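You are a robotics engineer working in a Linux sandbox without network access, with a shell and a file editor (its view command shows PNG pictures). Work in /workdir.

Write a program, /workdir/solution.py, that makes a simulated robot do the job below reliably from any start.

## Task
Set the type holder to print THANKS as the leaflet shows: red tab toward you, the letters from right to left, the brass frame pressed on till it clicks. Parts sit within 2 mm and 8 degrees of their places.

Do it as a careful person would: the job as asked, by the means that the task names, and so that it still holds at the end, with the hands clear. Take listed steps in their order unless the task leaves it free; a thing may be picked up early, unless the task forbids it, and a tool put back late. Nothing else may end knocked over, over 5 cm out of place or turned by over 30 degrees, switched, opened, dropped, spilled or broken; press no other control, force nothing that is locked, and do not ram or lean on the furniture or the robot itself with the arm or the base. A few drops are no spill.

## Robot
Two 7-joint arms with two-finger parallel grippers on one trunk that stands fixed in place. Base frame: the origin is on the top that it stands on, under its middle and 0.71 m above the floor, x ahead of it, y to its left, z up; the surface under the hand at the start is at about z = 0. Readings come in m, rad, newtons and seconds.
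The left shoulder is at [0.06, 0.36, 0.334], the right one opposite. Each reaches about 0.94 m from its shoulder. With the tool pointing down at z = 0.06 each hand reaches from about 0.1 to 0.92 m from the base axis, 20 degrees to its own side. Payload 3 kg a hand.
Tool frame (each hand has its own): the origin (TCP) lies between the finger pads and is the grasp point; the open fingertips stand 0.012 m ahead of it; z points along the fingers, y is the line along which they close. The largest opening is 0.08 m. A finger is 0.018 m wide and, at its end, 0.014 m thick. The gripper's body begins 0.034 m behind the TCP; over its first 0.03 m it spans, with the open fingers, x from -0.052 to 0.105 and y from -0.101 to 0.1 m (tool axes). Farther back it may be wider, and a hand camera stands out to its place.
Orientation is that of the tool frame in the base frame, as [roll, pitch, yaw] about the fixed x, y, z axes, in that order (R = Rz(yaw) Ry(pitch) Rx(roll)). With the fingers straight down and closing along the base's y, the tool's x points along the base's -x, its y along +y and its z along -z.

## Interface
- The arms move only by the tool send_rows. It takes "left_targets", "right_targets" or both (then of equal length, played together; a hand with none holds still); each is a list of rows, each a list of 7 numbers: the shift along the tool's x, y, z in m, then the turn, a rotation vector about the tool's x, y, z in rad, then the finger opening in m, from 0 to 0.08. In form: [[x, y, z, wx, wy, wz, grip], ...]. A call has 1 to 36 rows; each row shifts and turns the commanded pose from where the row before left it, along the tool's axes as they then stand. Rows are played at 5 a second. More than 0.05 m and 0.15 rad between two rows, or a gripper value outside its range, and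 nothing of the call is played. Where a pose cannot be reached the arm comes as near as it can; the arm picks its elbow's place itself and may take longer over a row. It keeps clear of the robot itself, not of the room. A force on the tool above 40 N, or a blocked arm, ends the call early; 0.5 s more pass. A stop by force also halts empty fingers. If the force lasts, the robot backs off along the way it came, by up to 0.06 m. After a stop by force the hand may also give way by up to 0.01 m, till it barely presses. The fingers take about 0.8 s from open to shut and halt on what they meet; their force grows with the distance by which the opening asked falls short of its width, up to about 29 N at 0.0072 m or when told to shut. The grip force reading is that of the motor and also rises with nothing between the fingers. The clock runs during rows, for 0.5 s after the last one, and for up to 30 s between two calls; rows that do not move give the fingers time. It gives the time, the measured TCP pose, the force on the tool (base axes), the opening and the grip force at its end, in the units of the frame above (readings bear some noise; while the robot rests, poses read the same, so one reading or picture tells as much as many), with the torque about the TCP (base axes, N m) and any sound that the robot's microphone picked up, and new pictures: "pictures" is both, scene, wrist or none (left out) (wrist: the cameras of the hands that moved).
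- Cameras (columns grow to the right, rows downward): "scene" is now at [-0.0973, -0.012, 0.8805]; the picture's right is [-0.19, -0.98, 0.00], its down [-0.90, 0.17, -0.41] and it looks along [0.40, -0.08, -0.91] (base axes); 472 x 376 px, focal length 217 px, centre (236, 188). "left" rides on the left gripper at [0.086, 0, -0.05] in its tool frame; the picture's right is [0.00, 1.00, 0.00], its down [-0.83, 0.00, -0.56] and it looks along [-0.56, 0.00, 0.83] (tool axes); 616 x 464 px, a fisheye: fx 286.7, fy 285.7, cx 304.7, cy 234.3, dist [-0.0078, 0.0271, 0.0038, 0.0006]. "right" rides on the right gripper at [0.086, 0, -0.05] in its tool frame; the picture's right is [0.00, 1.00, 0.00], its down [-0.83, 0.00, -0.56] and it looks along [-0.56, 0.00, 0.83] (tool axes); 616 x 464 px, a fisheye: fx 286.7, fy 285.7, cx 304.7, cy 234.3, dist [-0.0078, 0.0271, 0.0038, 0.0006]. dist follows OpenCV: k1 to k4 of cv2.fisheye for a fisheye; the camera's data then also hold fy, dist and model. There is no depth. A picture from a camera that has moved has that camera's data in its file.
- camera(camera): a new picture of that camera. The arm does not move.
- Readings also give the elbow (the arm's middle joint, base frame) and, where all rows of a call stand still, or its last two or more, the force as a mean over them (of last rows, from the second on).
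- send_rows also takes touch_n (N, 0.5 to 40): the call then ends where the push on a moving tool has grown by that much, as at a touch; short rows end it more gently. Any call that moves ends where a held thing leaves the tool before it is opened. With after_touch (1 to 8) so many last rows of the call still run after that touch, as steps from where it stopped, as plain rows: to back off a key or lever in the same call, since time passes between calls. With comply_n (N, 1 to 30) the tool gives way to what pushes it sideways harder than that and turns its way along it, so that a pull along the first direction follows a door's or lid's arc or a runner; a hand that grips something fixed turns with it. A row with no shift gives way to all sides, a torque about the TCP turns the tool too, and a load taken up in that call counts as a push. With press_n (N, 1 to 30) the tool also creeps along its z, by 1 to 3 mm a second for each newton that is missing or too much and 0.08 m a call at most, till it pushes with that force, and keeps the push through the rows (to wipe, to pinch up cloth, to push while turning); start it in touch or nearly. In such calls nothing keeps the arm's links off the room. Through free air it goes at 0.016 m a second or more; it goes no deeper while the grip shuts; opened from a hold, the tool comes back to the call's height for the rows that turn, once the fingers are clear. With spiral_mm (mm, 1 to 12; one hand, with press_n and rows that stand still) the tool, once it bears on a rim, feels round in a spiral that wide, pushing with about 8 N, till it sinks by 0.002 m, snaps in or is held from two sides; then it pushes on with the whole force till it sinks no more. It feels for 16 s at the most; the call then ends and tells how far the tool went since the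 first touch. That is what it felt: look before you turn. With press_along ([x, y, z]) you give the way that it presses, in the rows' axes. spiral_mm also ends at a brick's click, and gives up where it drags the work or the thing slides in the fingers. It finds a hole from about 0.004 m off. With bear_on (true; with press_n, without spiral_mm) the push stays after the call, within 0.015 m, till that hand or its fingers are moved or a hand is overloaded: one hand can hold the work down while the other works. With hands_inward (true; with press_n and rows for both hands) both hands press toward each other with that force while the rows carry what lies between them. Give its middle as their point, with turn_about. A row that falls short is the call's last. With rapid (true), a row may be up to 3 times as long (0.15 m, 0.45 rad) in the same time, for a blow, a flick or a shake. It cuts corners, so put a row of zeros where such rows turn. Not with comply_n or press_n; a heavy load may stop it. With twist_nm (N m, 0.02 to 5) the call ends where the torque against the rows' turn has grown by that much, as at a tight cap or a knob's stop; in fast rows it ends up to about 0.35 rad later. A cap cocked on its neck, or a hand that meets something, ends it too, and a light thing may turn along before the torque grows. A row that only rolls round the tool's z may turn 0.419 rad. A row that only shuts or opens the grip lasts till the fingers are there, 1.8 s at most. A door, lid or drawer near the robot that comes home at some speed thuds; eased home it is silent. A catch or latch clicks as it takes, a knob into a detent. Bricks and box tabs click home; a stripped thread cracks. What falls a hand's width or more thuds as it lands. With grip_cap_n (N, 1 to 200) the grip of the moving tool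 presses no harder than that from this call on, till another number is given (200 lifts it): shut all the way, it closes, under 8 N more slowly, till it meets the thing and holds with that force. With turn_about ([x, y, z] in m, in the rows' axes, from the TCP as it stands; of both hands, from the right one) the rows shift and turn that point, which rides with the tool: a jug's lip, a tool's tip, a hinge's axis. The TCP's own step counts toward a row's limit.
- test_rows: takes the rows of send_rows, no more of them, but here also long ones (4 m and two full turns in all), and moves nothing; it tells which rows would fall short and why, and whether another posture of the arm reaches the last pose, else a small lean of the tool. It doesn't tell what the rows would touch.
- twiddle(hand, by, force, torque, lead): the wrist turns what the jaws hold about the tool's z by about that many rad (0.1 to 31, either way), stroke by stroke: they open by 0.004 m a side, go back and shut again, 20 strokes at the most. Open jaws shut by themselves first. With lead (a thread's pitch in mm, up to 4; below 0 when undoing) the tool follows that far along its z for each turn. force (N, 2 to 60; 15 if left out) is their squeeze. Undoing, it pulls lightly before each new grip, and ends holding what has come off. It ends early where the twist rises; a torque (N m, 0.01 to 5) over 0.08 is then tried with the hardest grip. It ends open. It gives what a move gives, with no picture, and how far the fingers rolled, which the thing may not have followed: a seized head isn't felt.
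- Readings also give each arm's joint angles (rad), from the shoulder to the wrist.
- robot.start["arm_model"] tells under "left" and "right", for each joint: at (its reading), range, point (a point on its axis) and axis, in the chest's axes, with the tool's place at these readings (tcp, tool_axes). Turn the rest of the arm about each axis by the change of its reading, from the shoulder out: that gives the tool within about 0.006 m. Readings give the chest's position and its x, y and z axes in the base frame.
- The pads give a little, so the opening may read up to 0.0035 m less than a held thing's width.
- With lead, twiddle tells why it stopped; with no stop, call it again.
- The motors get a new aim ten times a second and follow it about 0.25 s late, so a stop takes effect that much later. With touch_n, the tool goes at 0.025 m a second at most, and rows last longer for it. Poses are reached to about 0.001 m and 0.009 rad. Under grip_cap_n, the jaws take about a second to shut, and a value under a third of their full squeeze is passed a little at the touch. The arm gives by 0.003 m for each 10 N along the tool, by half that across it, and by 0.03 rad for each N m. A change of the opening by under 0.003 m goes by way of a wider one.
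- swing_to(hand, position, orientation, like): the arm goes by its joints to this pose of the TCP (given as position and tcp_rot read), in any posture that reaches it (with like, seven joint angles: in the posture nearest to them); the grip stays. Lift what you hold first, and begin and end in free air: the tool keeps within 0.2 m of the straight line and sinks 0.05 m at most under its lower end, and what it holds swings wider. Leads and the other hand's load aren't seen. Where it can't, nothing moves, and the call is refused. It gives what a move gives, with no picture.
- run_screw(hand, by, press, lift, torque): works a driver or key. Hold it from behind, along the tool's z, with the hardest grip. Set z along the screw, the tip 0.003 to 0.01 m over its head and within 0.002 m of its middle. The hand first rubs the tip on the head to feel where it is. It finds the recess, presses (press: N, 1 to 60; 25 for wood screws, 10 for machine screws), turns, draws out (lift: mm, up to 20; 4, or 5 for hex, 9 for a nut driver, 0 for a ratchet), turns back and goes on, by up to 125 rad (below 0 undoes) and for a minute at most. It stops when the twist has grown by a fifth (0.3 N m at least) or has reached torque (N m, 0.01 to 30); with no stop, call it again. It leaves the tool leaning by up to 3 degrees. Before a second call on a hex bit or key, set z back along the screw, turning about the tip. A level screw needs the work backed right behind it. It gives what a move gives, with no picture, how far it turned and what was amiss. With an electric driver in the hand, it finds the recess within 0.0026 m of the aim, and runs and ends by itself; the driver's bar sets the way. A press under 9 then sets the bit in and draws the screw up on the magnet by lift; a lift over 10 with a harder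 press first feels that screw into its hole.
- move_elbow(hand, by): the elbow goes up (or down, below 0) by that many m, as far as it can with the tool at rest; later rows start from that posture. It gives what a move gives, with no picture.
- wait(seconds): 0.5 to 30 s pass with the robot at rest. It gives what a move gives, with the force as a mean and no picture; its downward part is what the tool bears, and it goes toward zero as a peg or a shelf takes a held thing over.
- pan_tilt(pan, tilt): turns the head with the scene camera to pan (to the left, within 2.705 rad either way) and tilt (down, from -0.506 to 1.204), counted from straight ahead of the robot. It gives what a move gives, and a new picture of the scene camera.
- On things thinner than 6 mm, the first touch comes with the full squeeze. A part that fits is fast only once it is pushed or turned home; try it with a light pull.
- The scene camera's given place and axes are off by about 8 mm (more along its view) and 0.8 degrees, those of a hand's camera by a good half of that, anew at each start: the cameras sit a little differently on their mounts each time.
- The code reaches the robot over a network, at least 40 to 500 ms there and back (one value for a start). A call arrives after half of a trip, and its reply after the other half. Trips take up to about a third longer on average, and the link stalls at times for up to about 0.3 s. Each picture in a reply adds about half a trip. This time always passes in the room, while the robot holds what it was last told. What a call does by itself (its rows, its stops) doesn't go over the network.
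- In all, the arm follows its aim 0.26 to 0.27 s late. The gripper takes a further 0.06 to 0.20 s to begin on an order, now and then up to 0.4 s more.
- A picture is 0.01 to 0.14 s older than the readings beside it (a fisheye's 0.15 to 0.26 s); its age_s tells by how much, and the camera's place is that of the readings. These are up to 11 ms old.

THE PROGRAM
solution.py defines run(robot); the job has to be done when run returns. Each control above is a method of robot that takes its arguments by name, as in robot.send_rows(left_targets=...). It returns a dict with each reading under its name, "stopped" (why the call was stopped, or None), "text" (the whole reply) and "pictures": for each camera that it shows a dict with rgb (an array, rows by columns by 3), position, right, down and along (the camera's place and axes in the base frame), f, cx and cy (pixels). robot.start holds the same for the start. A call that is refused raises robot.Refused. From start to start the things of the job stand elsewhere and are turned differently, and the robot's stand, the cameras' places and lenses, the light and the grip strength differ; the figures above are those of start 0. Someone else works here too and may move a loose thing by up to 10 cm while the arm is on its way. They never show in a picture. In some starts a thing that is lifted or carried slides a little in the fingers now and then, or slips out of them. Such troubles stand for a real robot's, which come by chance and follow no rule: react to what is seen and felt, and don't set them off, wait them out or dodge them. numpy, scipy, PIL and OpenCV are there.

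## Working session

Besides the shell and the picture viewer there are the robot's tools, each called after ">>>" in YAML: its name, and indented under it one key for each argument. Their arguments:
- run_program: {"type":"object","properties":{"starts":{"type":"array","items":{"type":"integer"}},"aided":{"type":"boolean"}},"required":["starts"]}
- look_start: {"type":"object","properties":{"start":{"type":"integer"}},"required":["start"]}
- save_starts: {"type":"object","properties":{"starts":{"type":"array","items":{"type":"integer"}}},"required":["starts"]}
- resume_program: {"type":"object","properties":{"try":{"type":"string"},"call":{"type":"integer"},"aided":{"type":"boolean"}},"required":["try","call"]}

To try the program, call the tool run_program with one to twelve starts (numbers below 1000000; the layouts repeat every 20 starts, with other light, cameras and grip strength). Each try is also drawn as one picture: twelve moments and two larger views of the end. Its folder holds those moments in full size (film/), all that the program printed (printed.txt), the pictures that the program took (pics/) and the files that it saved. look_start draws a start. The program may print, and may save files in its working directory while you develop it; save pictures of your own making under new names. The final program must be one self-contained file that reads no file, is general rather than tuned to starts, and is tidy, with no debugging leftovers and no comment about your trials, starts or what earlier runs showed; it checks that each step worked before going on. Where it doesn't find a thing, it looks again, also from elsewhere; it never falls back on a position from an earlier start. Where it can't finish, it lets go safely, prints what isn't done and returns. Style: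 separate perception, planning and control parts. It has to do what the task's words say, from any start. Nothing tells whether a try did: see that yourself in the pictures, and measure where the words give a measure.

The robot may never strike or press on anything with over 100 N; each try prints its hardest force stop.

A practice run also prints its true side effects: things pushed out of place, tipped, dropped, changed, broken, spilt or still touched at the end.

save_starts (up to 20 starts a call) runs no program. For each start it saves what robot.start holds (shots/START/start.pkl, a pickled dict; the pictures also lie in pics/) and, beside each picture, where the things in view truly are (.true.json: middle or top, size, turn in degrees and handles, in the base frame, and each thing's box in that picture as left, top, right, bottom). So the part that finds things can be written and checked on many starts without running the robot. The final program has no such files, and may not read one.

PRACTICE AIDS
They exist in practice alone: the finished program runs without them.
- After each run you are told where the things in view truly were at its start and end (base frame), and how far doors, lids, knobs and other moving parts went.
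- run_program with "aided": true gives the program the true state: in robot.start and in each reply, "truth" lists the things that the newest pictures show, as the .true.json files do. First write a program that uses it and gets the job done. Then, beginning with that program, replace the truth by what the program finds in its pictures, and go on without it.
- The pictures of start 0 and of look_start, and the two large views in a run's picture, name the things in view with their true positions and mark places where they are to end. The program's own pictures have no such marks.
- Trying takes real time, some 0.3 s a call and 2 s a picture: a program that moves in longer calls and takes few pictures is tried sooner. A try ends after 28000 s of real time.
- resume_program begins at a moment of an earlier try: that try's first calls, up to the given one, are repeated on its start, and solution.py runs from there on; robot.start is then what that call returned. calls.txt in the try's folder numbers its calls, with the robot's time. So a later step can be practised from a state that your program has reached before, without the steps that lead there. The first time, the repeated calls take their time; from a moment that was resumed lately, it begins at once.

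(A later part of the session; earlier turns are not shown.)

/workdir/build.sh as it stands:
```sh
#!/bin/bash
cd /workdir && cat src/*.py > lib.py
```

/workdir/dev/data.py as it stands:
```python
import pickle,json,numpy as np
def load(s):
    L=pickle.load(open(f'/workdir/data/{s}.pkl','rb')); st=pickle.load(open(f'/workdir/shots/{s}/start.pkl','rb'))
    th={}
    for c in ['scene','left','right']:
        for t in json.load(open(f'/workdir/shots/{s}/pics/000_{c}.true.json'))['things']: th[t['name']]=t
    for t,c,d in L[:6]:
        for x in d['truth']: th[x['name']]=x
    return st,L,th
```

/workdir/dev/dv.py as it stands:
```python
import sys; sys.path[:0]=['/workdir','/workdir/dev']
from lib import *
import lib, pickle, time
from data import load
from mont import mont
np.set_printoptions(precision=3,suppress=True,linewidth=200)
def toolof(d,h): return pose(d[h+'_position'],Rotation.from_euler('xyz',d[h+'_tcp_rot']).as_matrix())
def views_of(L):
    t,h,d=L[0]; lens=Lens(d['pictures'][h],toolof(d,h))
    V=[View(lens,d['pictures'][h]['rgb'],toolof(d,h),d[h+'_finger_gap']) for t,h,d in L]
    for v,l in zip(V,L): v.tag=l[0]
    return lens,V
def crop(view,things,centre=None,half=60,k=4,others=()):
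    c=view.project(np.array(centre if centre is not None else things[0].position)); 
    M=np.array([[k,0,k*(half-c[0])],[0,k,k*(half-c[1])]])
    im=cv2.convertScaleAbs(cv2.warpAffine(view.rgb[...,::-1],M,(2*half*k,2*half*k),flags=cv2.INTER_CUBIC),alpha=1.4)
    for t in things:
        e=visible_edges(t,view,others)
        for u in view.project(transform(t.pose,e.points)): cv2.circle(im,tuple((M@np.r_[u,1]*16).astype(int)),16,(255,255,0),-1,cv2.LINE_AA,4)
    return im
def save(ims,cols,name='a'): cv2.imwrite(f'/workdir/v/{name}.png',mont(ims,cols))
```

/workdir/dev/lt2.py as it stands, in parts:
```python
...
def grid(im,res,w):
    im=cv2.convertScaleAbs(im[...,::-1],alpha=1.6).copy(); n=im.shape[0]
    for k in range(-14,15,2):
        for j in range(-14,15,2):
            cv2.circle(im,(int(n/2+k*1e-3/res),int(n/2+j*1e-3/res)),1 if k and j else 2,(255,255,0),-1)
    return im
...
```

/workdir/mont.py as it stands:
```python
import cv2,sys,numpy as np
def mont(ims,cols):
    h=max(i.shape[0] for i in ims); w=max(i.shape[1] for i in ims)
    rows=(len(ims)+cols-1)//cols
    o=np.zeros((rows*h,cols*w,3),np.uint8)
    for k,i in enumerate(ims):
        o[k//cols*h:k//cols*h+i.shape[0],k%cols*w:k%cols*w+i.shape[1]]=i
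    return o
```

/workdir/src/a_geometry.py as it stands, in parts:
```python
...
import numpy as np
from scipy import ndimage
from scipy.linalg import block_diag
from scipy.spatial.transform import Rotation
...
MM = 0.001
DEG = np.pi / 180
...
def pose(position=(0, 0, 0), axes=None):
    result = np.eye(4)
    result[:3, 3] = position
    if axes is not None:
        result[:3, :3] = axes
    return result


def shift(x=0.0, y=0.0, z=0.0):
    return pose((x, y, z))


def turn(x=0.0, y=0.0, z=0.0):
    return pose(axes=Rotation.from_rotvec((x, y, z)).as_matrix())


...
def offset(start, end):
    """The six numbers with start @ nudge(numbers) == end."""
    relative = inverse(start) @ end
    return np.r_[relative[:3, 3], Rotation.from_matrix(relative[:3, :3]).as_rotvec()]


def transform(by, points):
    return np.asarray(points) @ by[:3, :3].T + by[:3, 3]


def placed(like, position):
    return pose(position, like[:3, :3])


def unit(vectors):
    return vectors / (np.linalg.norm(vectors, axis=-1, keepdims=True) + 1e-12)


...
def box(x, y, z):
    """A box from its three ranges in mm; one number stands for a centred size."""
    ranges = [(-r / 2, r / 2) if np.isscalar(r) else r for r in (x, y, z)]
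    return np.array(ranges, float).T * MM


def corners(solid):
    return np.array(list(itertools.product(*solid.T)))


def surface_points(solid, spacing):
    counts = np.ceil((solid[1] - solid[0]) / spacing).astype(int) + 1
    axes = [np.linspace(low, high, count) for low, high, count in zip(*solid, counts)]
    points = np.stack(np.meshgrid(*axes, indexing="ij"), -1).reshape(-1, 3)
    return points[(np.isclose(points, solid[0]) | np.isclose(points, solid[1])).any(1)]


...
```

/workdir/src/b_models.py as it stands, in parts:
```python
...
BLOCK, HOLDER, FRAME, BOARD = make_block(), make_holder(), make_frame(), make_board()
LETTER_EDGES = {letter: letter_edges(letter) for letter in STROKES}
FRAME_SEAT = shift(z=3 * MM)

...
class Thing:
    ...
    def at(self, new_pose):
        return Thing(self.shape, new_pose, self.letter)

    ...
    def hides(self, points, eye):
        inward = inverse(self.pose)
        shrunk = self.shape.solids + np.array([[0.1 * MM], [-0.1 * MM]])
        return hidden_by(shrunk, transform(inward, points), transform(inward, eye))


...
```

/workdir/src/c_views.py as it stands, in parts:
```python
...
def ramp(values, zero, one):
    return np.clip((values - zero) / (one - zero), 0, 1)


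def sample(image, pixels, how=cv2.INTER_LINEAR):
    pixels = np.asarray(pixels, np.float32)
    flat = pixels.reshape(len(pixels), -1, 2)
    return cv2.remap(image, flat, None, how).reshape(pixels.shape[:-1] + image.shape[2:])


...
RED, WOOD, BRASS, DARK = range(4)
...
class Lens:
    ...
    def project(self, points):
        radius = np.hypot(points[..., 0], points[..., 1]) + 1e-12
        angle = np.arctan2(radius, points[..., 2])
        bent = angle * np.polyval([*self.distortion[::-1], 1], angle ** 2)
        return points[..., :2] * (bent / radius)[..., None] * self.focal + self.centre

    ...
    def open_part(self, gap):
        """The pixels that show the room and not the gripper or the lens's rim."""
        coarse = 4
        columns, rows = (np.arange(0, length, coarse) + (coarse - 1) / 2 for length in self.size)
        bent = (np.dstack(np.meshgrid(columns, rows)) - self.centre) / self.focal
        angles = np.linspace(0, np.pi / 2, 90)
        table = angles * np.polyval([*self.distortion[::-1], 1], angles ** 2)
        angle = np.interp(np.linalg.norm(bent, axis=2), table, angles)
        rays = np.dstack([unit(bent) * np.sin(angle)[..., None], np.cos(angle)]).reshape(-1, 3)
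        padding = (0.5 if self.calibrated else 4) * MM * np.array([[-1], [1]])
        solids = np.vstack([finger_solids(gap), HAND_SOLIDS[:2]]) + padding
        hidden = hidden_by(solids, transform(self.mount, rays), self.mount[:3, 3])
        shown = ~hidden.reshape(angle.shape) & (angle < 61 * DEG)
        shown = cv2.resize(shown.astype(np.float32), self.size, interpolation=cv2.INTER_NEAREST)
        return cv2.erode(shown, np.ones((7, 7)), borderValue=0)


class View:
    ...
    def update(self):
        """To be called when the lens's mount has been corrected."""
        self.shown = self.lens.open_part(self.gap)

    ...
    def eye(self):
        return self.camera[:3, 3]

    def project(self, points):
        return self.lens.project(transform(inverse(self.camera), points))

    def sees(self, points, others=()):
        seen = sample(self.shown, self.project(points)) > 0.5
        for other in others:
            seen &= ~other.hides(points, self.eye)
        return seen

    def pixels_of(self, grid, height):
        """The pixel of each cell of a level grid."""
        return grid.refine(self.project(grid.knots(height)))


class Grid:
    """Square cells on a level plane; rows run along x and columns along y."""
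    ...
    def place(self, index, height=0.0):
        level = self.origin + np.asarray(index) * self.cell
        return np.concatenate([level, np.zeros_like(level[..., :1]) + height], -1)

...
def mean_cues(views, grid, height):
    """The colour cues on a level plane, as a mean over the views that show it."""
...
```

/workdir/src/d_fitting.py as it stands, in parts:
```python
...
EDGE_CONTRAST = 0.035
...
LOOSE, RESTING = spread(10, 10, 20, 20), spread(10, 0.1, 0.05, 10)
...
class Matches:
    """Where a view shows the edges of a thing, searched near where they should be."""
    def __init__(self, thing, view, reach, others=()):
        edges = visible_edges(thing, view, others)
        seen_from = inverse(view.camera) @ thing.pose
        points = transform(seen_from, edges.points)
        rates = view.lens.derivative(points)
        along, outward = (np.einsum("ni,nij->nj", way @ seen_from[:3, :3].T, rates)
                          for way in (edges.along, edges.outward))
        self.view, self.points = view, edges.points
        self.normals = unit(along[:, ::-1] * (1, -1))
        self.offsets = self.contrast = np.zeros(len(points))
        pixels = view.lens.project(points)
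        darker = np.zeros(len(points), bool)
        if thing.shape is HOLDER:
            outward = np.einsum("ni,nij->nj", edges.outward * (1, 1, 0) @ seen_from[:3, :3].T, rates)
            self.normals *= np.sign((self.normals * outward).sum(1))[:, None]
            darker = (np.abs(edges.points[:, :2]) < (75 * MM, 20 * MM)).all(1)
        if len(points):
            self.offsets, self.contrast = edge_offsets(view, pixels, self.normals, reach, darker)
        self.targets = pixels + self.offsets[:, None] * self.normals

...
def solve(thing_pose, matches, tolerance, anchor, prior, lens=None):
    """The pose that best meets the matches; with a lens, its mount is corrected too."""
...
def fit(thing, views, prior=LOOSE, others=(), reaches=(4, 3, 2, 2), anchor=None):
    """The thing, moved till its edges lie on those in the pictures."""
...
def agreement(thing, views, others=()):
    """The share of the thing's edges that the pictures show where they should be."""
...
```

View /workdir/v/a.png

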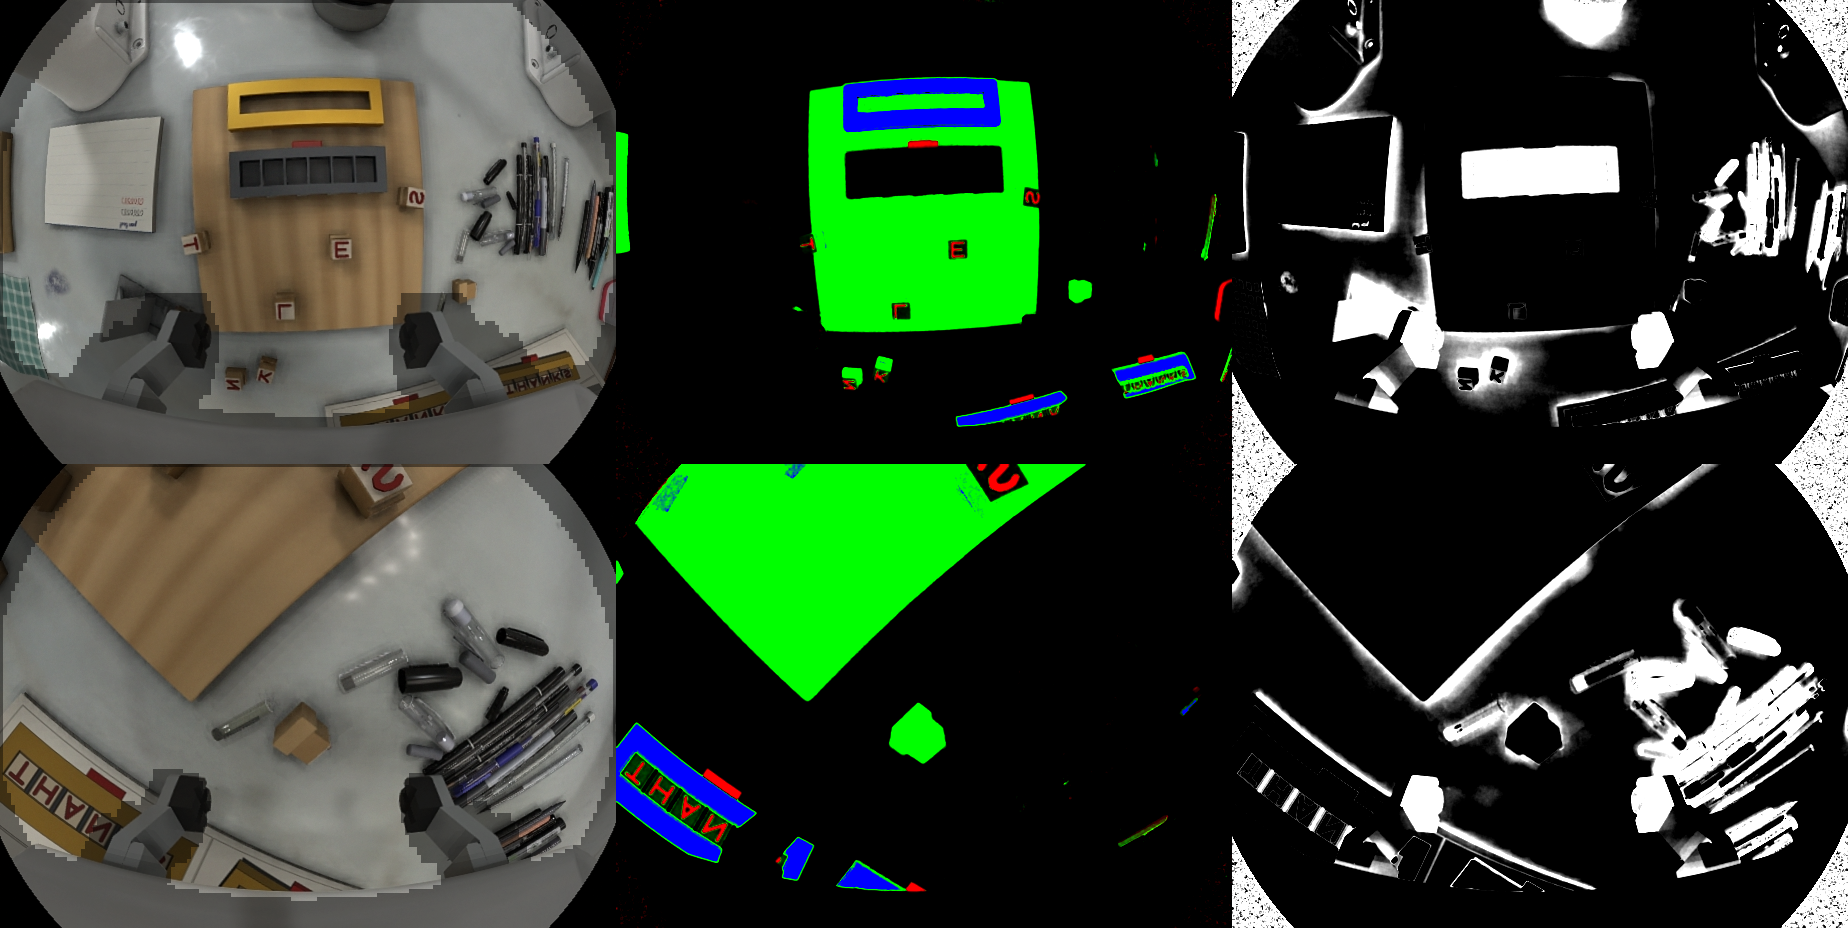

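```bash
cd /workdir && python - <<'E'
s=open('src/c_views.py').read()
s=s.replace("angle < 61 * DEG","angle < 63 * DEG").replace("(0.5 if self.calibrated else 4)","(1.5 if self.calibrated else 4)")
open('src/c_views.py','w').write(s)
s=open('src/d_fitting.py').read()
s=s.replace('''        along, outward = (np.einsum("ni,nij->nj", way @ seen_from[:3, :3].T, rates)
                          for way in (edges.along, edges.outward))
        self.view, self.points = view, edges.points
        self.normals = unit(along[:, ::-1] * (1, -1))
        self.offsets = self.contrast = np.zeros(len(points))
        pixels = view.lens.project(points)
        darker = np.zeros(len(points), bool)
        if thing.shape is HOLDER:
            outward = np.einsum("ni,nij->nj", edges.outward * (1, 1, 0) @ seen_from[:3, :3].T, rates)
            self.normals *= np.sign((self.normals * outward).sum(1))[:, None]
            darker = (np.abs(edges.points[:, :2]) < (75 * MM, 20 * MM)).all(1)
        if len(points):
''','''        along, outward = (np.einsum("ni,nij->nj", way @ seen_from[:3, :3].T, rates)
                          for way in (edges.along, edges.outward * (1, 1, 0)))
        normals = unit(along[:, ::-1] * (1, -1))
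        self.normals = np.where((normals * outward).sum(1, keepdims=True) < 0, -normals, normals)
        self.view, self.points = view, edges.points
        self.offsets = self.contrast = np.zeros(len(points))
        pixels = view.lens.project(points)
        pocket_rim = (np.abs(edges.points[:, :2]) < (75 * MM, 20 * MM)).all(1)
        darker = pocket_rim & (thing.shape is HOLDER)
        if len(points):
''')
open('src/d_fitting.py','w').write(s)
E
cat > src/e_search.py <<'E'
# =============================================================================
# Perception: searching for things
# =============================================================================
# Level regions (x, y in mm) of each large thing: the cue that they should show, its weight,
# the outer box and the inner box that is left out.
COLOUR_PATTERNS = {
    "holder": [(DARK, 1.0, (156, 44), (140, 24)), (DARK, -0.6, (190, 78), (170, 58)),
               (RED, 0.7, (28, (-35, -25)), None)],
    "frame": [(BRASS, 1.0, (164, 52), (140, 23)), (BRASS, -0.5, (130, 14), None),
              (BRASS, -1.0, (196, 84), (176, 64))],
    "board": [(WOOD, 1.0, (256, 286), (200, 230)), (WOOD, -1.0, (300, 330), (266, 296))],
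}


def match_colours(shape, cues, grid, height, count=1):
    """The level poses at which the cues look most like the shape."""
    reach = np.linalg.norm(shape.corners[:, :2], axis=1).max() + 30 * MM
    stamp = Grid((0, 0), reach, grid.cell)
    cells = stamp.place(np.moveaxis(np.indices(stamp.shape), 0, -1))

    def inside(points, sizes):
        solid = box(*sizes, 1)
        return ((points >= solid[0]) & (points <= solid[1])).all(-1)

    best, best_yaw = np.full(grid.shape, -np.inf), np.zeros(grid.shape)
    for yaw in np.arange(0, 360 if shape is HOLDER else 180, 4) * DEG:
        points, kernels = transform(turn(z=-yaw), cells), {}
        for cue, weight, outer, inner in COLOUR_PATTERNS[shape.name]:
            region = inside(points, outer) & ~(inside(points, inner) if inner else np.False_)
            kernels[cue] = kernels.get(cue, 0) + weight * region / region.sum()
        score = sum(cv2.filter2D(cues[..., cue], -1, kernel, borderType=cv2.BORDER_CONSTANT)
                    for cue, kernel in kernels.items())
        best_yaw, best = np.where(score > best, yaw, best_yaw), np.maximum(score, best)
    peaks = np.argwhere((best == ndimage.maximum_filter(best, int(0.08 / grid.cell))) & (best > 0.3))
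    peaks = sorted(map(tuple, peaks), key=lambda peak: -best[peak])[:count]
    return [pose(grid.place(peak, height)) @ turn(z=best_yaw[peak]) for peak in peaks]


def edge_field(image):
    """Each cell's edge as a complex number: strength up to 1, and twice its direction."""
    image = cv2.GaussianBlur(image, (0, 0), 0.7)
    change = (cv2.Sobel(image, -1, 1, 0) * 1j + cv2.Sobel(image, -1, 0, 1)) / 8
    squared = (change ** 2).sum(2) / (np.linalg.norm(image, axis=2) + 40) ** 2
    return -squared / (np.abs(squared) + EDGE_CONTRAST ** 2)


class Patch:
    """What a view shows round a point, laid on the level plane through that point."""

    def __init__(self, view, centre, radius, span, cell):
        self.eye, self.centre = view.eye, centre
        self.lean = (centre - self.eye)[:2] / (self.eye[2] - centre[2])
        self.steps = int(np.ceil(span / cell))
        self.grid = Grid(centre, radius * (1 + np.abs(self.lean)) + span + 4 * cell, cell)
        pixels = view.pixels_of(self.grid, centre[2])
        shown, cues = sample(view.shown, pixels), sample(view.cues, pixels)
        edges = edge_field(sample(view.rgb, pixels, cv2.INTER_CUBIC))
        layers = np.stack([edges, cues[..., WOOD] + cues[..., BRASS] - 1, cues[..., RED]]) * shown
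        self.windows = sliding_window_view(layers.astype(np.complex64),
                                           (2 * self.steps + 1,) * 2, axis=(1, 2))

    def lay(self, points):
        rays = points - self.eye
        return (self.eye + rays * (self.centre[2] - self.eye[2]) / rays[:, 2:])[:, :2]

    def gather(self, layer, points, weights):
        index = np.clip(self.grid.index(self.lay(points)) - self.steps,
                        0, np.array(self.windows.shape[1:3]) - 1)
        return np.tensordot(weights.astype(np.complex64), self.windows[layer, index[:, 0], index[:, 1]], 1).real

    def scores(self, thing):
        """How well the thing meets the patch, for each level shift."""
        edges = thing.shape.edges
        points = transform(thing.pose, edges.points)
        seen = ~thing.hides(points, self.eye)
        points, along = points[seen], edges.along[seen] @ thing.pose[:3, :3].T
        run = (self.lay(points + MM * along) - self.lay(points)) @ (1, 1j)
        score = self.gather(0, points, np.conj(run ** 2) / (np.abs(run) + 1e-9)) / np.abs(run).sum()
        if thing.shape is BLOCK:
            for layer, weight, spots in ((1, 0.6, WOOD_SPOTS), (2, 0.5, LETTER_SPOTS)):
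                points = transform(thing.pose, spots)
                points = points[~thing.hides(points, self.eye)]
                score += self.gather(layer, points, np.full(len(points), weight / len(spots)))
        return score


def sweep(shape, turns, centre, views, span, lifts=(0,), cell=1.25 * MM):
    """The best place near centre for each of the turns: (score, thing), best first."""
    radius = np.linalg.norm(shape.corners, axis=1).max()
    slack = np.abs(lifts).max()
    patches = [Patch(view, centre, radius, span + slack, cell) for view in views]
    steps = int(span / cell)
    starts = [[np.clip(np.round(lift * patch.lean / cell).astype(int) + patch.steps - steps,
                       0, 2 * (patch.steps - steps)) for patch in patches] for lift in lifts]
    results = []
    for turned in turns:
        thing = Thing(shape, placed(turned, centre))
        maps = [patch.scores(thing) for patch in patches]
        total = np.array([sum(scores[i:i + 2 * steps + 1, j:j + 2 * steps + 1]
                              for scores, (i, j) in zip(maps, row)) for row in starts])
        total[np.add(lifts, thing.bottom) < -3 * MM] = -np.inf
        level, i, j = np.unravel_index(total.argmax(), total.shape)
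        step = shift((i - steps) * cell, (j - steps) * cell, lifts[level])
        results.append((total[level, i, j] / len(views), thing.at(step @ thing.pose)))
    return sorted(results, key=lambda result: -result[0])


def snap(thing, views, span=12 * MM, yaws=(0,), lifts=(0,)):
    """The thing at the place nearby where its edges are met best."""
    turns = [turn(z=yaw * DEG) @ thing.pose for yaw in yaws]
    return thing.at(sweep(thing.shape, turns, thing.position, views, span, lifts)[0][1].pose)


def showing(thing, views, share=0.6):
    points = transform(thing.pose, thing.shape.edges.points)
    return [view for view in views if view.sees(points).mean() > share]


def calibrate(lens, holder, views, others=()):
    """Correct the camera's mount from views of the holder; gives the holder's true pose."""
    usable = showing(holder, views, 0.4)
    holder = snap(holder, usable, yaws=range(-4, 5, 2))
    guesses = [snap(holder, [view]) for view in usable]
    anchor = holder.pose
    for reach in (3, 4, 3, 2, 2, 2):
        matches = [Matches(guess, view, reach, others) for guess, view in zip(guesses, usable)]
        tolerance = 10 if holder.pose is anchor else reach / 4
        holder = holder.at(solve(holder.pose, matches, tolerance, anchor, LOOSE, lens))
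        guesses = [holder] * len(usable)
    lens.calibrated = True
    for view in views:
        view.update()
    return holder


def find_large(shape, views, grid, height):
    """The holder, the frame or the board, found anywhere on the grid."""
    found = []
    for guess in match_colours(shape, mean_cues(views, grid, height), grid, height, 2):
        thing = Thing(shape, guess)
        usable = showing(thing, views, 0.3)
        if usable:
            lifts = (0,) if shape is BOARD else np.arange(-15, 16, 3) * MM
            thing = snap(thing, usable, 8 * MM, range(-4, 5, 2), lifts)
            prior = RESTING if shape is BOARD else LOOSE
            thing = fit(thing, usable, prior, reaches=(5, 5, 4, 3, 2, 2))
            found.append((agreement(thing, usable), thing))
    score, thing = max(found, key=lambda pair: pair[0], default=(0, None))
    return thing if score > 0.4 else None


E
python - <<'E'
s=open('/workdir/src/a_geometry.py').read()
s=s.replace("from scipy import ndimage\n","from numpy.lib.stride_tricks import sliding_window_view\nfrom scipy import ndimage\n")
open('/workdir/src/a_geometry.py','w').write(s)
s=open('/workdir/src/b_models.py').read()
s=s.replace("FRAME_SEAT =","""WOOD_SPOTS = np.vstack([surface_points(solid, 20 * MM) for solid in
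                        (box(20, 14, (-8, -4)), box(10, 26, (-8, -4)), box(10, 14, (-12, -12)),
                         box(20, 10, (3, 8)), box(10, 20, (4, 9)))])
LETTER_SPOTS = surface_points(box(10, 12, (16, 16)), 4 * MM)
FRAME_SEAT =""")
open('/workdir/src/b_models.py','w').write(s)
E
./build.sh; cat > dev/t2.py <<'E'
from dv import *
def tr(th,n,dz,dy=0):
    t=th[n]; return pose(t['centre'])@turn(z=t['yaw']*DEG)@shift(0,dy,dz)
out={}
for s in map(int,sys.argv[1:]):
    st,L,th=load(s); lens,V=views_of(L); t0=time.time()
    mid=np.mean([v.eye for v in V[:6]],0); g=Grid(mid,(.25,.36),.003)
    H=Thing(HOLDER,match_colours(HOLDER,mean_cues(V[:6],g,.032),g,.034)[0])
    H=calibrate(lens,H,V[:9]); [v.update() for v in V[9:]]; t1=time.time()
    H2=find_large(HOLDER,V[:9],g,.034); F=find_large(FRAME,V[:9],g,.027); B=find_large(BOARD,V[:9],g,.012)
    e=lambda X,T: offset(T,X.pose if (X.pose[:3,0]@T[:3,0])>0 else X.pose@turn(z=np.pi))/np.r_[[MM]*3,[DEG]*3]
    f=lambda v:' '.join(f'{x:5.1f}' for x in v)
    print(s,'mount',f(offset(lens.given_mount,lens.mount)/np.r_[[MM]*3,[DEG]*3]),'|H',f(e(H,tr(th,'type holder',.011,.005))),'%.2f'%agreement(H2,V[:9]),'|F',f(e(F,tr(th,'brass frame',.0075))),'%.2f'%agreement(F,V[:9]),'|B',f(e(B,tr(th,'stamp work board',.006))[[0,1,5]]) if B and 'stamp work board' in th else B is not None,B and '%.2f'%agreement(B,V[:9]),'t %.1f %.1f'%(t1-t0,time.time()-t1))
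    pickle.dump((lens.mount,H.pose,F.pose,B.pose),open(f'/workdir/data/cal{s}.pkl','wb'))
E
cd dev; (OMP_NUM_THREADS=1 python t2.py 0 1 2 3 4 5 6 7 8 9 > /tmp/o1 2>&1 & OMP_NUM_THREADS=1 python t2.py 10 11 12 13 14 15 16 17 18 19 >/tmp/o2 2>&1; wait); cat /tmp/o1 /tmp/o2
```

```text
0 mount  -4.6   0.8   2.5  -0.2  -0.3   0.1 |H   0.4   0.1  -0.6   0.2   0.1  -0.1 0.99 |F   0.3  -0.9  -1.3   0.3   0.1  -0.1 0.91 |B  -0.4  -0.5   0.0 0.78 t 1.4 3.3
1 mount   3.7   1.9   3.2   0.5  -0.0   0.1 |H   0.0  -0.5  -0.7   0.3   0.0   0.2 0.98 |F  -0.5  -0.7  -1.8   0.0   0.1   0.2 0.91 |B  -0.2  -1.4   0.4 0.74 t 1.7 3.6
2 mount  -1.5   5.1  -5.8   0.4  -0.1   0.1 |H   0.0  -0.0  -0.7   0.6   0.0  -0.0 0.98 |F  -0.1  -0.2  -1.9   0.2   0.1  -0.0 0.90 |B  -0.3  -0.8   0.0 0.74 t 1.4 3.4
3 mount   2.3   5.4  -3.1  -0.6   0.1  -0.1 |H  -0.2  -0.1  -0.5   0.0   0.1   0.3 0.97 |F  -0.1  -0.0  -1.3   0.2  -0.0   0.0 0.95 |B  -0.1  -0.8   0.1 0.74 t 1.6 3.5
4 mount   3.2   3.8   4.2   0.3  -0.5  -0.5 |H   0.6   0.6   0.2   0.5   0.1   0.4 0.98 |F  -0.1  -0.8  -0.9   0.1   0.2  -0.2 0.93 |B  -0.2   0.2   0.5 0.82 t 1.5 3.2
5 mount  -1.5   2.1  -3.8  -0.1   0.1   0.4 |H   0.5   0.1  -0.4   0.1  -0.0   0.3 0.97 |F   0.2  -0.2  -1.2   0.5   0.0  -0.0 0.92 |B   0.6  -1.0  -0.1 0.68 t 1.4 3.3
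6 mount   4.4   4.5  -3.9   0.3  -0.0  -0.3 |H   0.2  -0.1   0.3   0.2  -0.1  -0.1 0.98 |F   0.0  -0.3  -0.9   0.1   0.1  -0.1 0.91 |B  -0.0  -0.8  -0.0 0.80 t 1.0 2.7
7 mount  -3.8  -1.2   1.2   0.0  -0.7  -0.2 |H   0.1  -0.1  -0.3   0.3   0.0   0.0 0.97 |F  -0.0  -0.4  -1.5   0.4  -0.0  -0.0 0.89 |B  -0.4  -0.9   0.0 0.71 t 0.9 2.3
8 mount   0.6   4.1  -3.7   0.7   0.2   0.7 |H   0.6  -0.1  -0.0   0.4  -0.1   0.1 0.97 |F   0.5  -0.2  -1.2   0.4  -0.1   0.1 0.92 |B   0.2  -1.0   0.2 0.75 t 0.9 2.7
9 mount   3.4  -3.2   0.7   0.1  -0.1  -0.4 |H   0.1  -0.4  -0.1   0.5  -0.1   0.4 0.97 |F   0.3   0.3  -1.5  -0.1   0.1   0.1 0.92 |B  -0.4  -0.1   0.4 0.71 t 1.1 2.8
10 mount  -1.0  -0.9  10.9  -0.4   0.2  -0.2 |H   0.3   0.1  -0.1   0.1   0.1   0.0 0.92 |F   0.3  -0.0  -1.0   0.5   0.2  -0.0 0.83 |B  -0.0  -0.3   0.1 0.67 t 1.7 3.9
11 mount  -2.1   1.6   2.0  -0.1  -0.5  -0.1 |H   0.1  -0.1  -1.5   0.6   0.1  -0.0 0.98 |F  -0.1  -0.1  -2.3   0.4   0.1  -0.1 0.89 |B  -0.7  -1.1   0.1 0.58 t 1.5 4.0
12 mount  -0.2  -0.7   0.7   0.1   0.6   0.1 |H   0.2  -0.3  -0.8   0.1   0.0  -0.0 0.96 |F  -0.2  -0.3  -1.9   0.2  -0.1   0.0 0.95 |B  -0.1  -1.1   0.1 0.70 t 1.3 3.7
13 mount   2.9   2.1   8.9   0.1  -0.1  -0.2 |H  -0.0  -0.5  -0.2   0.4   0.2   0.2 0.97 |F  -0.2  -0.7  -1.3   0.5   0.1   0.2 0.90 |B   0.5  -1.1   0.1 0.65 t 1.5 3.8
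14 mount   1.7  -0.7  -0.8  -0.7  -0.8  -0.0 |H   0.4   0.3  -0.6   0.7   0.0  -0.3 0.99 |F   0.5   0.2  -1.9   0.3   0.1  -0.3 0.89 |B  -0.1  -0.1   0.0 0.68 t 1.3 4.2
15 mount   5.3  -1.9   5.5  -0.2  -0.2  -0.0 |H   0.0  -0.0  -0.6   0.3   0.0  -0.1 0.97 |F  -0.2  -0.2  -1.6   0.2   0.1  -0.1 0.90 |B   0.2  -0.8  -0.1 0.68 t 1.3 3.3
16 mount  -0.9  -0.6  -9.6   0.1   0.2  -0.3 |H   0.3   0.0  -0.0   0.3   0.1  -0.4 0.97 |F   0.3  -0.1  -1.0   0.1   0.0  -0.4 0.90 |B   0.2  -0.7  -0.3 0.77 t 1.0 2.2
17 mount   1.9   1.1   6.9   0.3  -0.1  -0.2 |H   0.1  -0.3  -0.6   0.8  -0.1   0.1 0.96 |F  -0.3  -2.7  -1.5  11.4  -3.2   0.4 0.94 |B  -0.0  -0.9   0.2 0.65 t 0.9 2.5
18 mount   4.0   0.4   4.9   0.2  -0.0  -0.3 |H   0.1   0.0  -0.4   0.3   0.1  -0.1 0.97 |F   0.1   0.0  -1.1   0.5   0.1  -0.1 0.91 |B  -0.1  -0.3   0.0 0.72 t 1.0 2.5
19 mount  -3.9   1.9  -2.6  -0.2   0.2   0.2 |H   0.4   0.4  -0.7   0.3   0.1  -0.6 0.98 |F   0.1  -0.7  -1.5   0.2   0.2  -0.7 0.92 |B   0.1  -0.9  -0.5 0.69 t 1.1 3.2
```

```bash
cd /workdir && cat > src/f_stereo.py <<'E'
# =============================================================================
# Perception: heights from several views
# =============================================================================
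def edge_points(views, grid, heights):
    """Points in the room at which the views agree on an edge, and their colour cues."""
    stacks = [np.dstack([np.log(cv2.GaussianBlur(view.rgb, (0, 0), 0.5) + 30), view.shown])
              for view in views]
    scores = []
    for height in heights:
        total = length = count = 0
        for view, stack in zip(views, stacks):
            laid = sample(stack, view.pixels_of(grid, height))
            shown = cv2.erode(laid[..., 3], np.ones((3, 3)))
            light = cv2.transform(laid, np.array([[0.4, 0.3, 0.3, 0]]))
            across, down = cv2.Sobel(light, -1, 1, 0) / 8, cv2.Sobel(light, -1, 0, 1) / 8
            size = cv2.magnitude(across, down)
            scale = shown / (size + EDGE_CONTRAST)
            total = total + np.stack([across * scale, down * scale])
            length, count = length + (size * scale) ** 2, count + shown
        shared = ((total ** 2).sum(0) - length) / np.maximum(count * (count - 1), 1)
        energy = length / np.maximum(count, 1)
        shared, energy = (cv2.GaussianBlur(layer, (0, 0), 1.3) for layer in (shared, energy))
        scores.append(shared / (energy + 0.02) * ramp(count, 2, 3) * (1 - 0.5 / np.maximum(count, 1)))
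    scores = np.array(scores)
    peaks = (scores > 0.5) & (scores == ndimage.maximum_filter1d(scores, 5, axis=0))
    level, *index = np.nonzero(peaks)
    points, scores = grid.place(np.transpose(index), heights[level][:, None]), scores[peaks]

    # A pixel shows one point only: keep those that are the best along most of their rays.
    wins = votes = cues = 0
    for view in views:
        pixels = view.project(points)
        seen = sample(view.shown, pixels) > 0.5
        columns, rows = np.clip(np.round(pixels).astype(int), 0, np.array(view.lens.size) - 1).T
        best = np.zeros(view.shown.shape, np.float32)
        np.maximum.at(best, (rows, columns), scores)
        best = cv2.dilate(best, np.ones((3, 3)))
        wins, votes = wins + seen * (scores > best[rows, columns] - 0.1), votes + seen
        cues = cues + seen[:, None] * view.cues[rows, columns]
    kept = (wins > 0.55 * votes) & (wins >= 2)
    return points[kept], cues[kept] / votes[kept, None]


E
python - <<'E'
s=open('/workdir/src/c_views.py').read()
s=s.replace('''    pixels = np.asarray(pixels, np.float32)
    flat = pixels.reshape(len(pixels), -1, 2)
    return cv2.remap(image, flat, None, how).reshape(pixels.shape[:-1] + image.shape[2:])
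''','''    """The image's values at an array of pixels of any shape; zero outside of it."""
    flat = np.asarray(pixels, np.float32).reshape(-1, 2)
    rows = np.pad(flat, ((0, 256 - len(flat) % 256), (0, 0))).reshape(-1, 256, 2)
    values = cv2.remap(image, rows, None, how).reshape(-1, *image.shape[2:])
    return values[:len(flat)].reshape(pixels.shape[:-1] + image.shape[2:])
''')
open('/workdir/src/c_views.py','w').write(s)
E
./build.sh; cat >> dev/dv.py <<'E'
def calibrated(s):
    st,L,th=load(s); lens,V=views_of(L); lens.mount,H,F,B=pickle.load(open(f'/workdir/data/cal{s}.pkl','rb')); lens.calibrated=True
    [v.update() for v in V]
    return V,th,Thing(HOLDER,H),Thing(FRAME,F),Thing(BOARD,B)
def hcol(h):
    u=np.interp(h,[0,.012,.04,.08,.2],[0,70,170,220,255]).astype('u1'); im=cv2.applyColorMap(u,cv2.COLORMAP_TURBO); im[h<-.005]=0; return im
def ortho(V,g,z):
    S=[sample(v.rgb,v.pixels_of(g,z)) for v in V]; W=[sample(v.shown,v.pixels_of(g,z))[...,None] for v in V]
    return cv2.convertScaleAbs((sum(s*w for s,w in zip(S,W))/(sum(W)+1e-3))[...,::-1],alpha=1.3)
E
cat > dev/t3.py <<'E'
from dv import *
ims=[]
for s in map(int,sys.argv[1:]):
    V,th,H,F,B=calibrated(s); t0=time.time()
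    g=Grid(B.position+[.07,0,0],(.28,.36),.0015)
    P,C=edge_points(V[:9],g,np.r_[-2:54:2,54:150:3]*MM); print(s,len(P),time.time()-t0)
    h=np.full(g.shape,-1.); np.maximum.at(h,tuple(g.index(P).T),P[:,2])
    ims+= [cv2.resize(i[::-1,::-1],None,fx=1.9,fy=1.9,interpolation=0) for i in (ortho(V[:9],g,.014),hcol(h))]
save(ims,2)
E
cd dev; python t3.py 16 11
```

```text
16 78570 3.7064504623413086
11 72765 4.366376876831055
```

View /workdir/v/a.png

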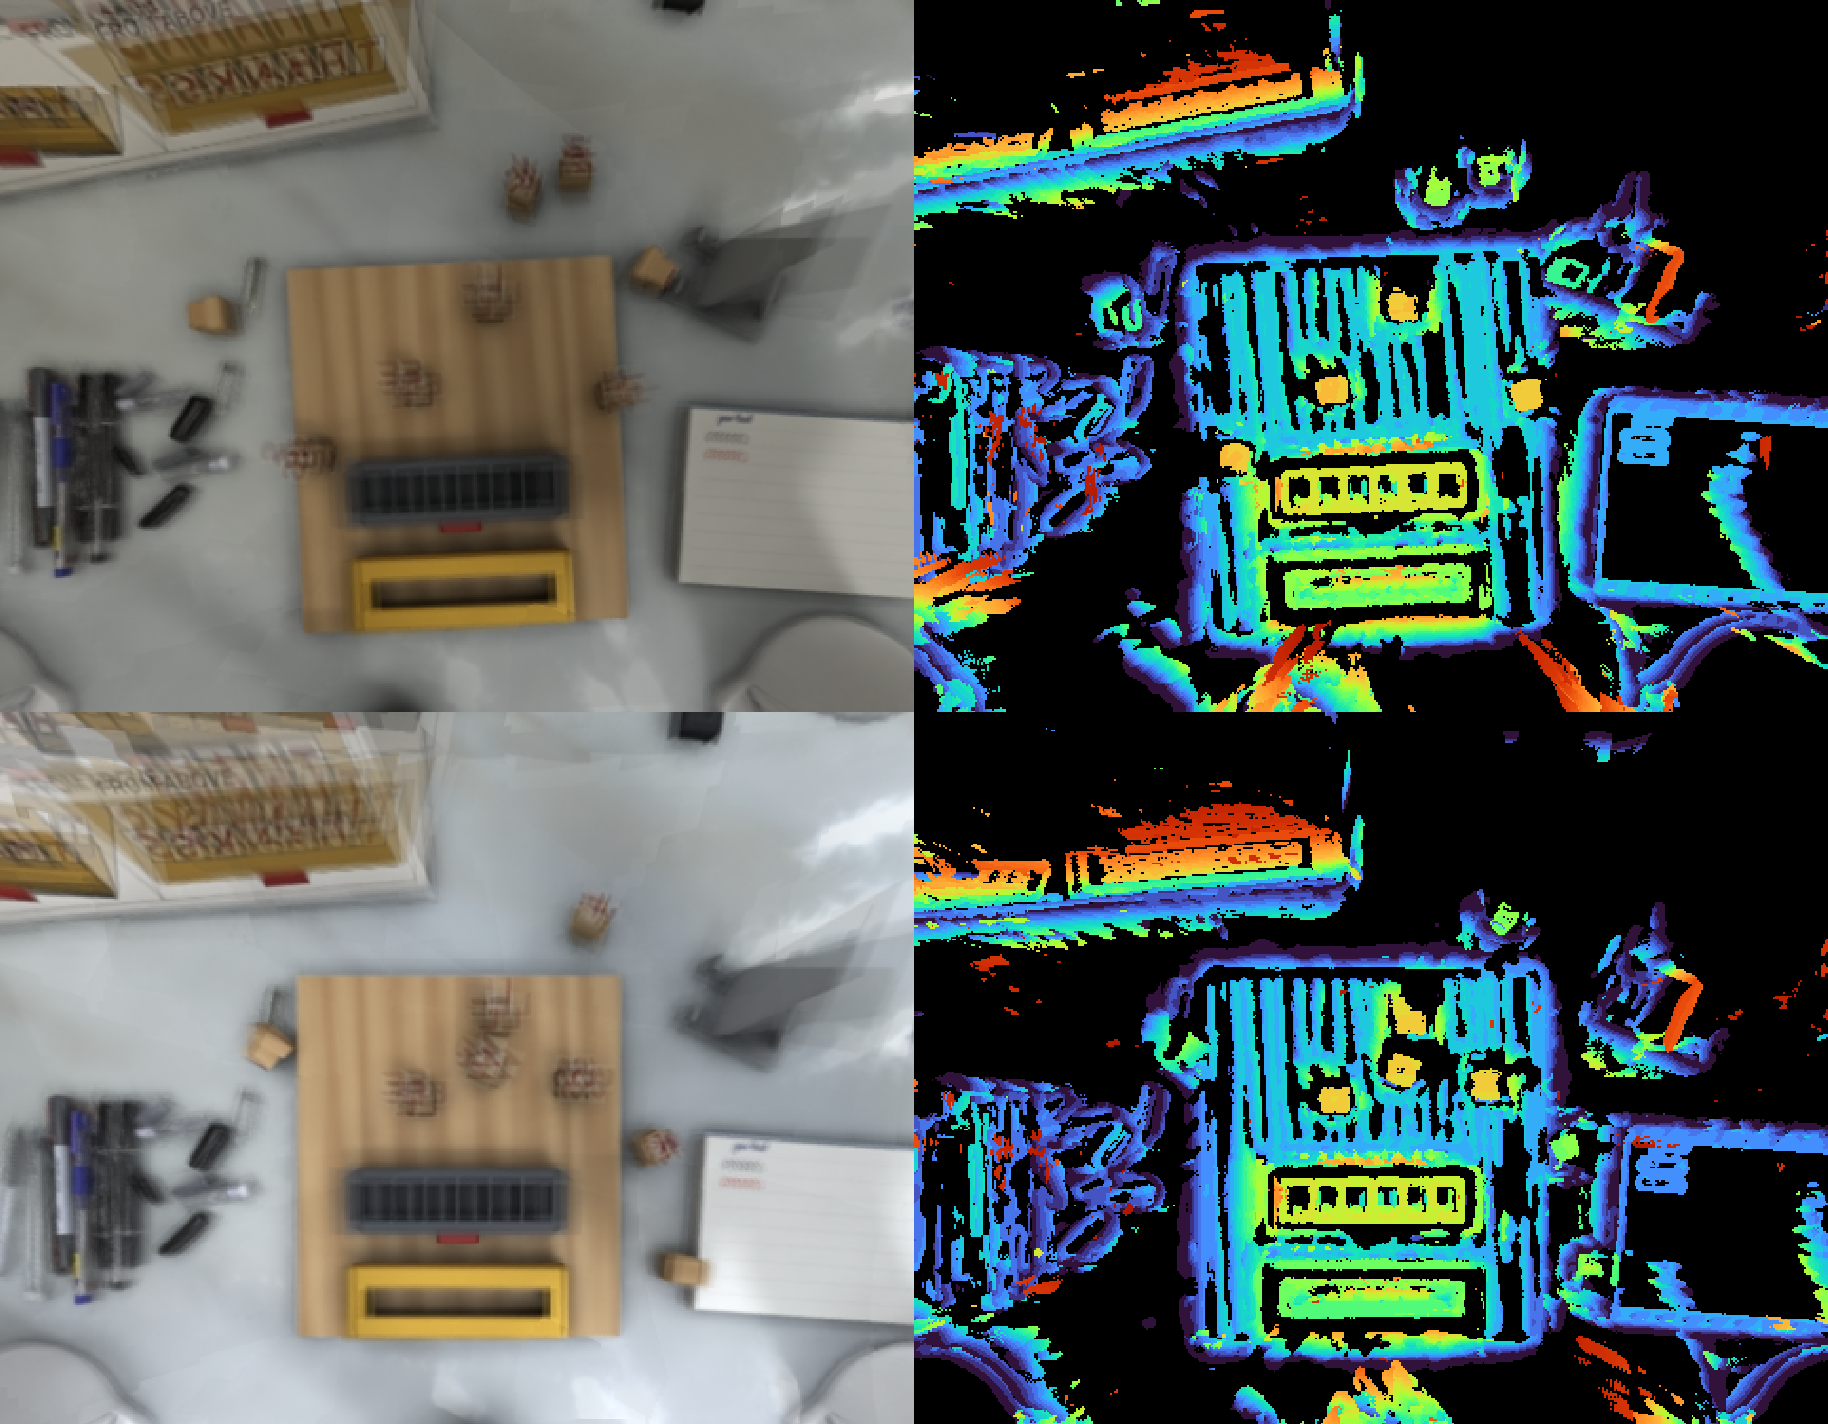

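```bash
cd /workdir && cat > src/f_stereo.py <<'E'
# =============================================================================
# Perception: heights from several views
# =============================================================================
def fine_detail(view):
    """The picture's brightness without its soft shadows, and where it is shown."""
    light = np.log(view.rgb @ np.float32([0.25, 0.35, 0.4]) + 30)
    detail = cv2.GaussianBlur(light, (0, 0), 0.6) - cv2.GaussianBlur(light, (0, 0), 2.5)
    return np.dstack([detail, cv2.erode(view.shown, np.ones((5, 5)))])


def shared_edges(views, details, grid, height):
    """For each cell of a level plane, how well the views agree on an edge there."""
    total = energy = count = 0
    for view, detail in zip(views, details):
        light, shown = cv2.split(sample(detail, view.pixels_of(grid, height)))
        slope = np.stack([cv2.Sobel(light, -1, 1, 0), cv2.Sobel(light, -1, 0, 1)]) / 8
        slope *= shown / (cv2.magnitude(*slope) + 0.02)
        total, energy, count = total + slope, energy + (slope ** 2).sum(0), count + shown
    shared = ((total ** 2).sum(0) - energy) / np.maximum(count * (count - 1), 1)
    shared, energy = (cv2.GaussianBlur(layer, (0, 0), 1.2)
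                      for layer in (shared, energy / np.maximum(count, 1)))
    return shared / (energy + 0.06) - 1.2 / np.maximum(count, 1) ** 1.5


def edge_points(views, grid, heights):
    """Points in the room at which the views agree on an edge, and their colour cues."""
    details = [fine_detail(view) for view in views]
    scores = np.array([shared_edges(views, details, grid, height) for height in heights])
    peaks = (scores > 0.4) & (scores == ndimage.maximum_filter1d(scores, 5, axis=0))
    level, *index = np.nonzero(peaks)
    beside = np.max([scores[(np.clip(level + k, 0, len(heights) - 1), *index)] for k in (-3, 3)], 0)
    points, scores = grid.place(np.transpose(index), heights[level][:, None]), scores[peaks]

    # A pixel shows one point only: keep those that are the best along most of their rays.
    wins = votes = cues = 0
    for view in views:
        pixels = view.project(points)
        seen = sample(view.shown, pixels) > 0.5
        columns, rows = np.clip(np.round(pixels).astype(int), 0, np.array(view.lens.size) - 1).T
        best = np.zeros(view.shown.shape, np.float32)
        np.maximum.at(best, (rows, columns), scores)
        best = cv2.dilate(best, np.ones((3, 3)))
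        wins, votes = wins + seen * (scores > best[rows, columns] - 0.12), votes + seen
        cues = cues + seen[:, None] * view.cues[rows, columns]
    kept = (wins > 0.55 * votes) & (scores > beside + 0.2)
    return points[kept], cues[kept] / votes[kept, None]


E
./build.sh; cd dev; sed -i 's/-2:54:2/-6:54:2/' t3.py; python t3.py 16 11
```

```text
16 24415 4.5698277950286865
11 25100 4.334462404251099
```

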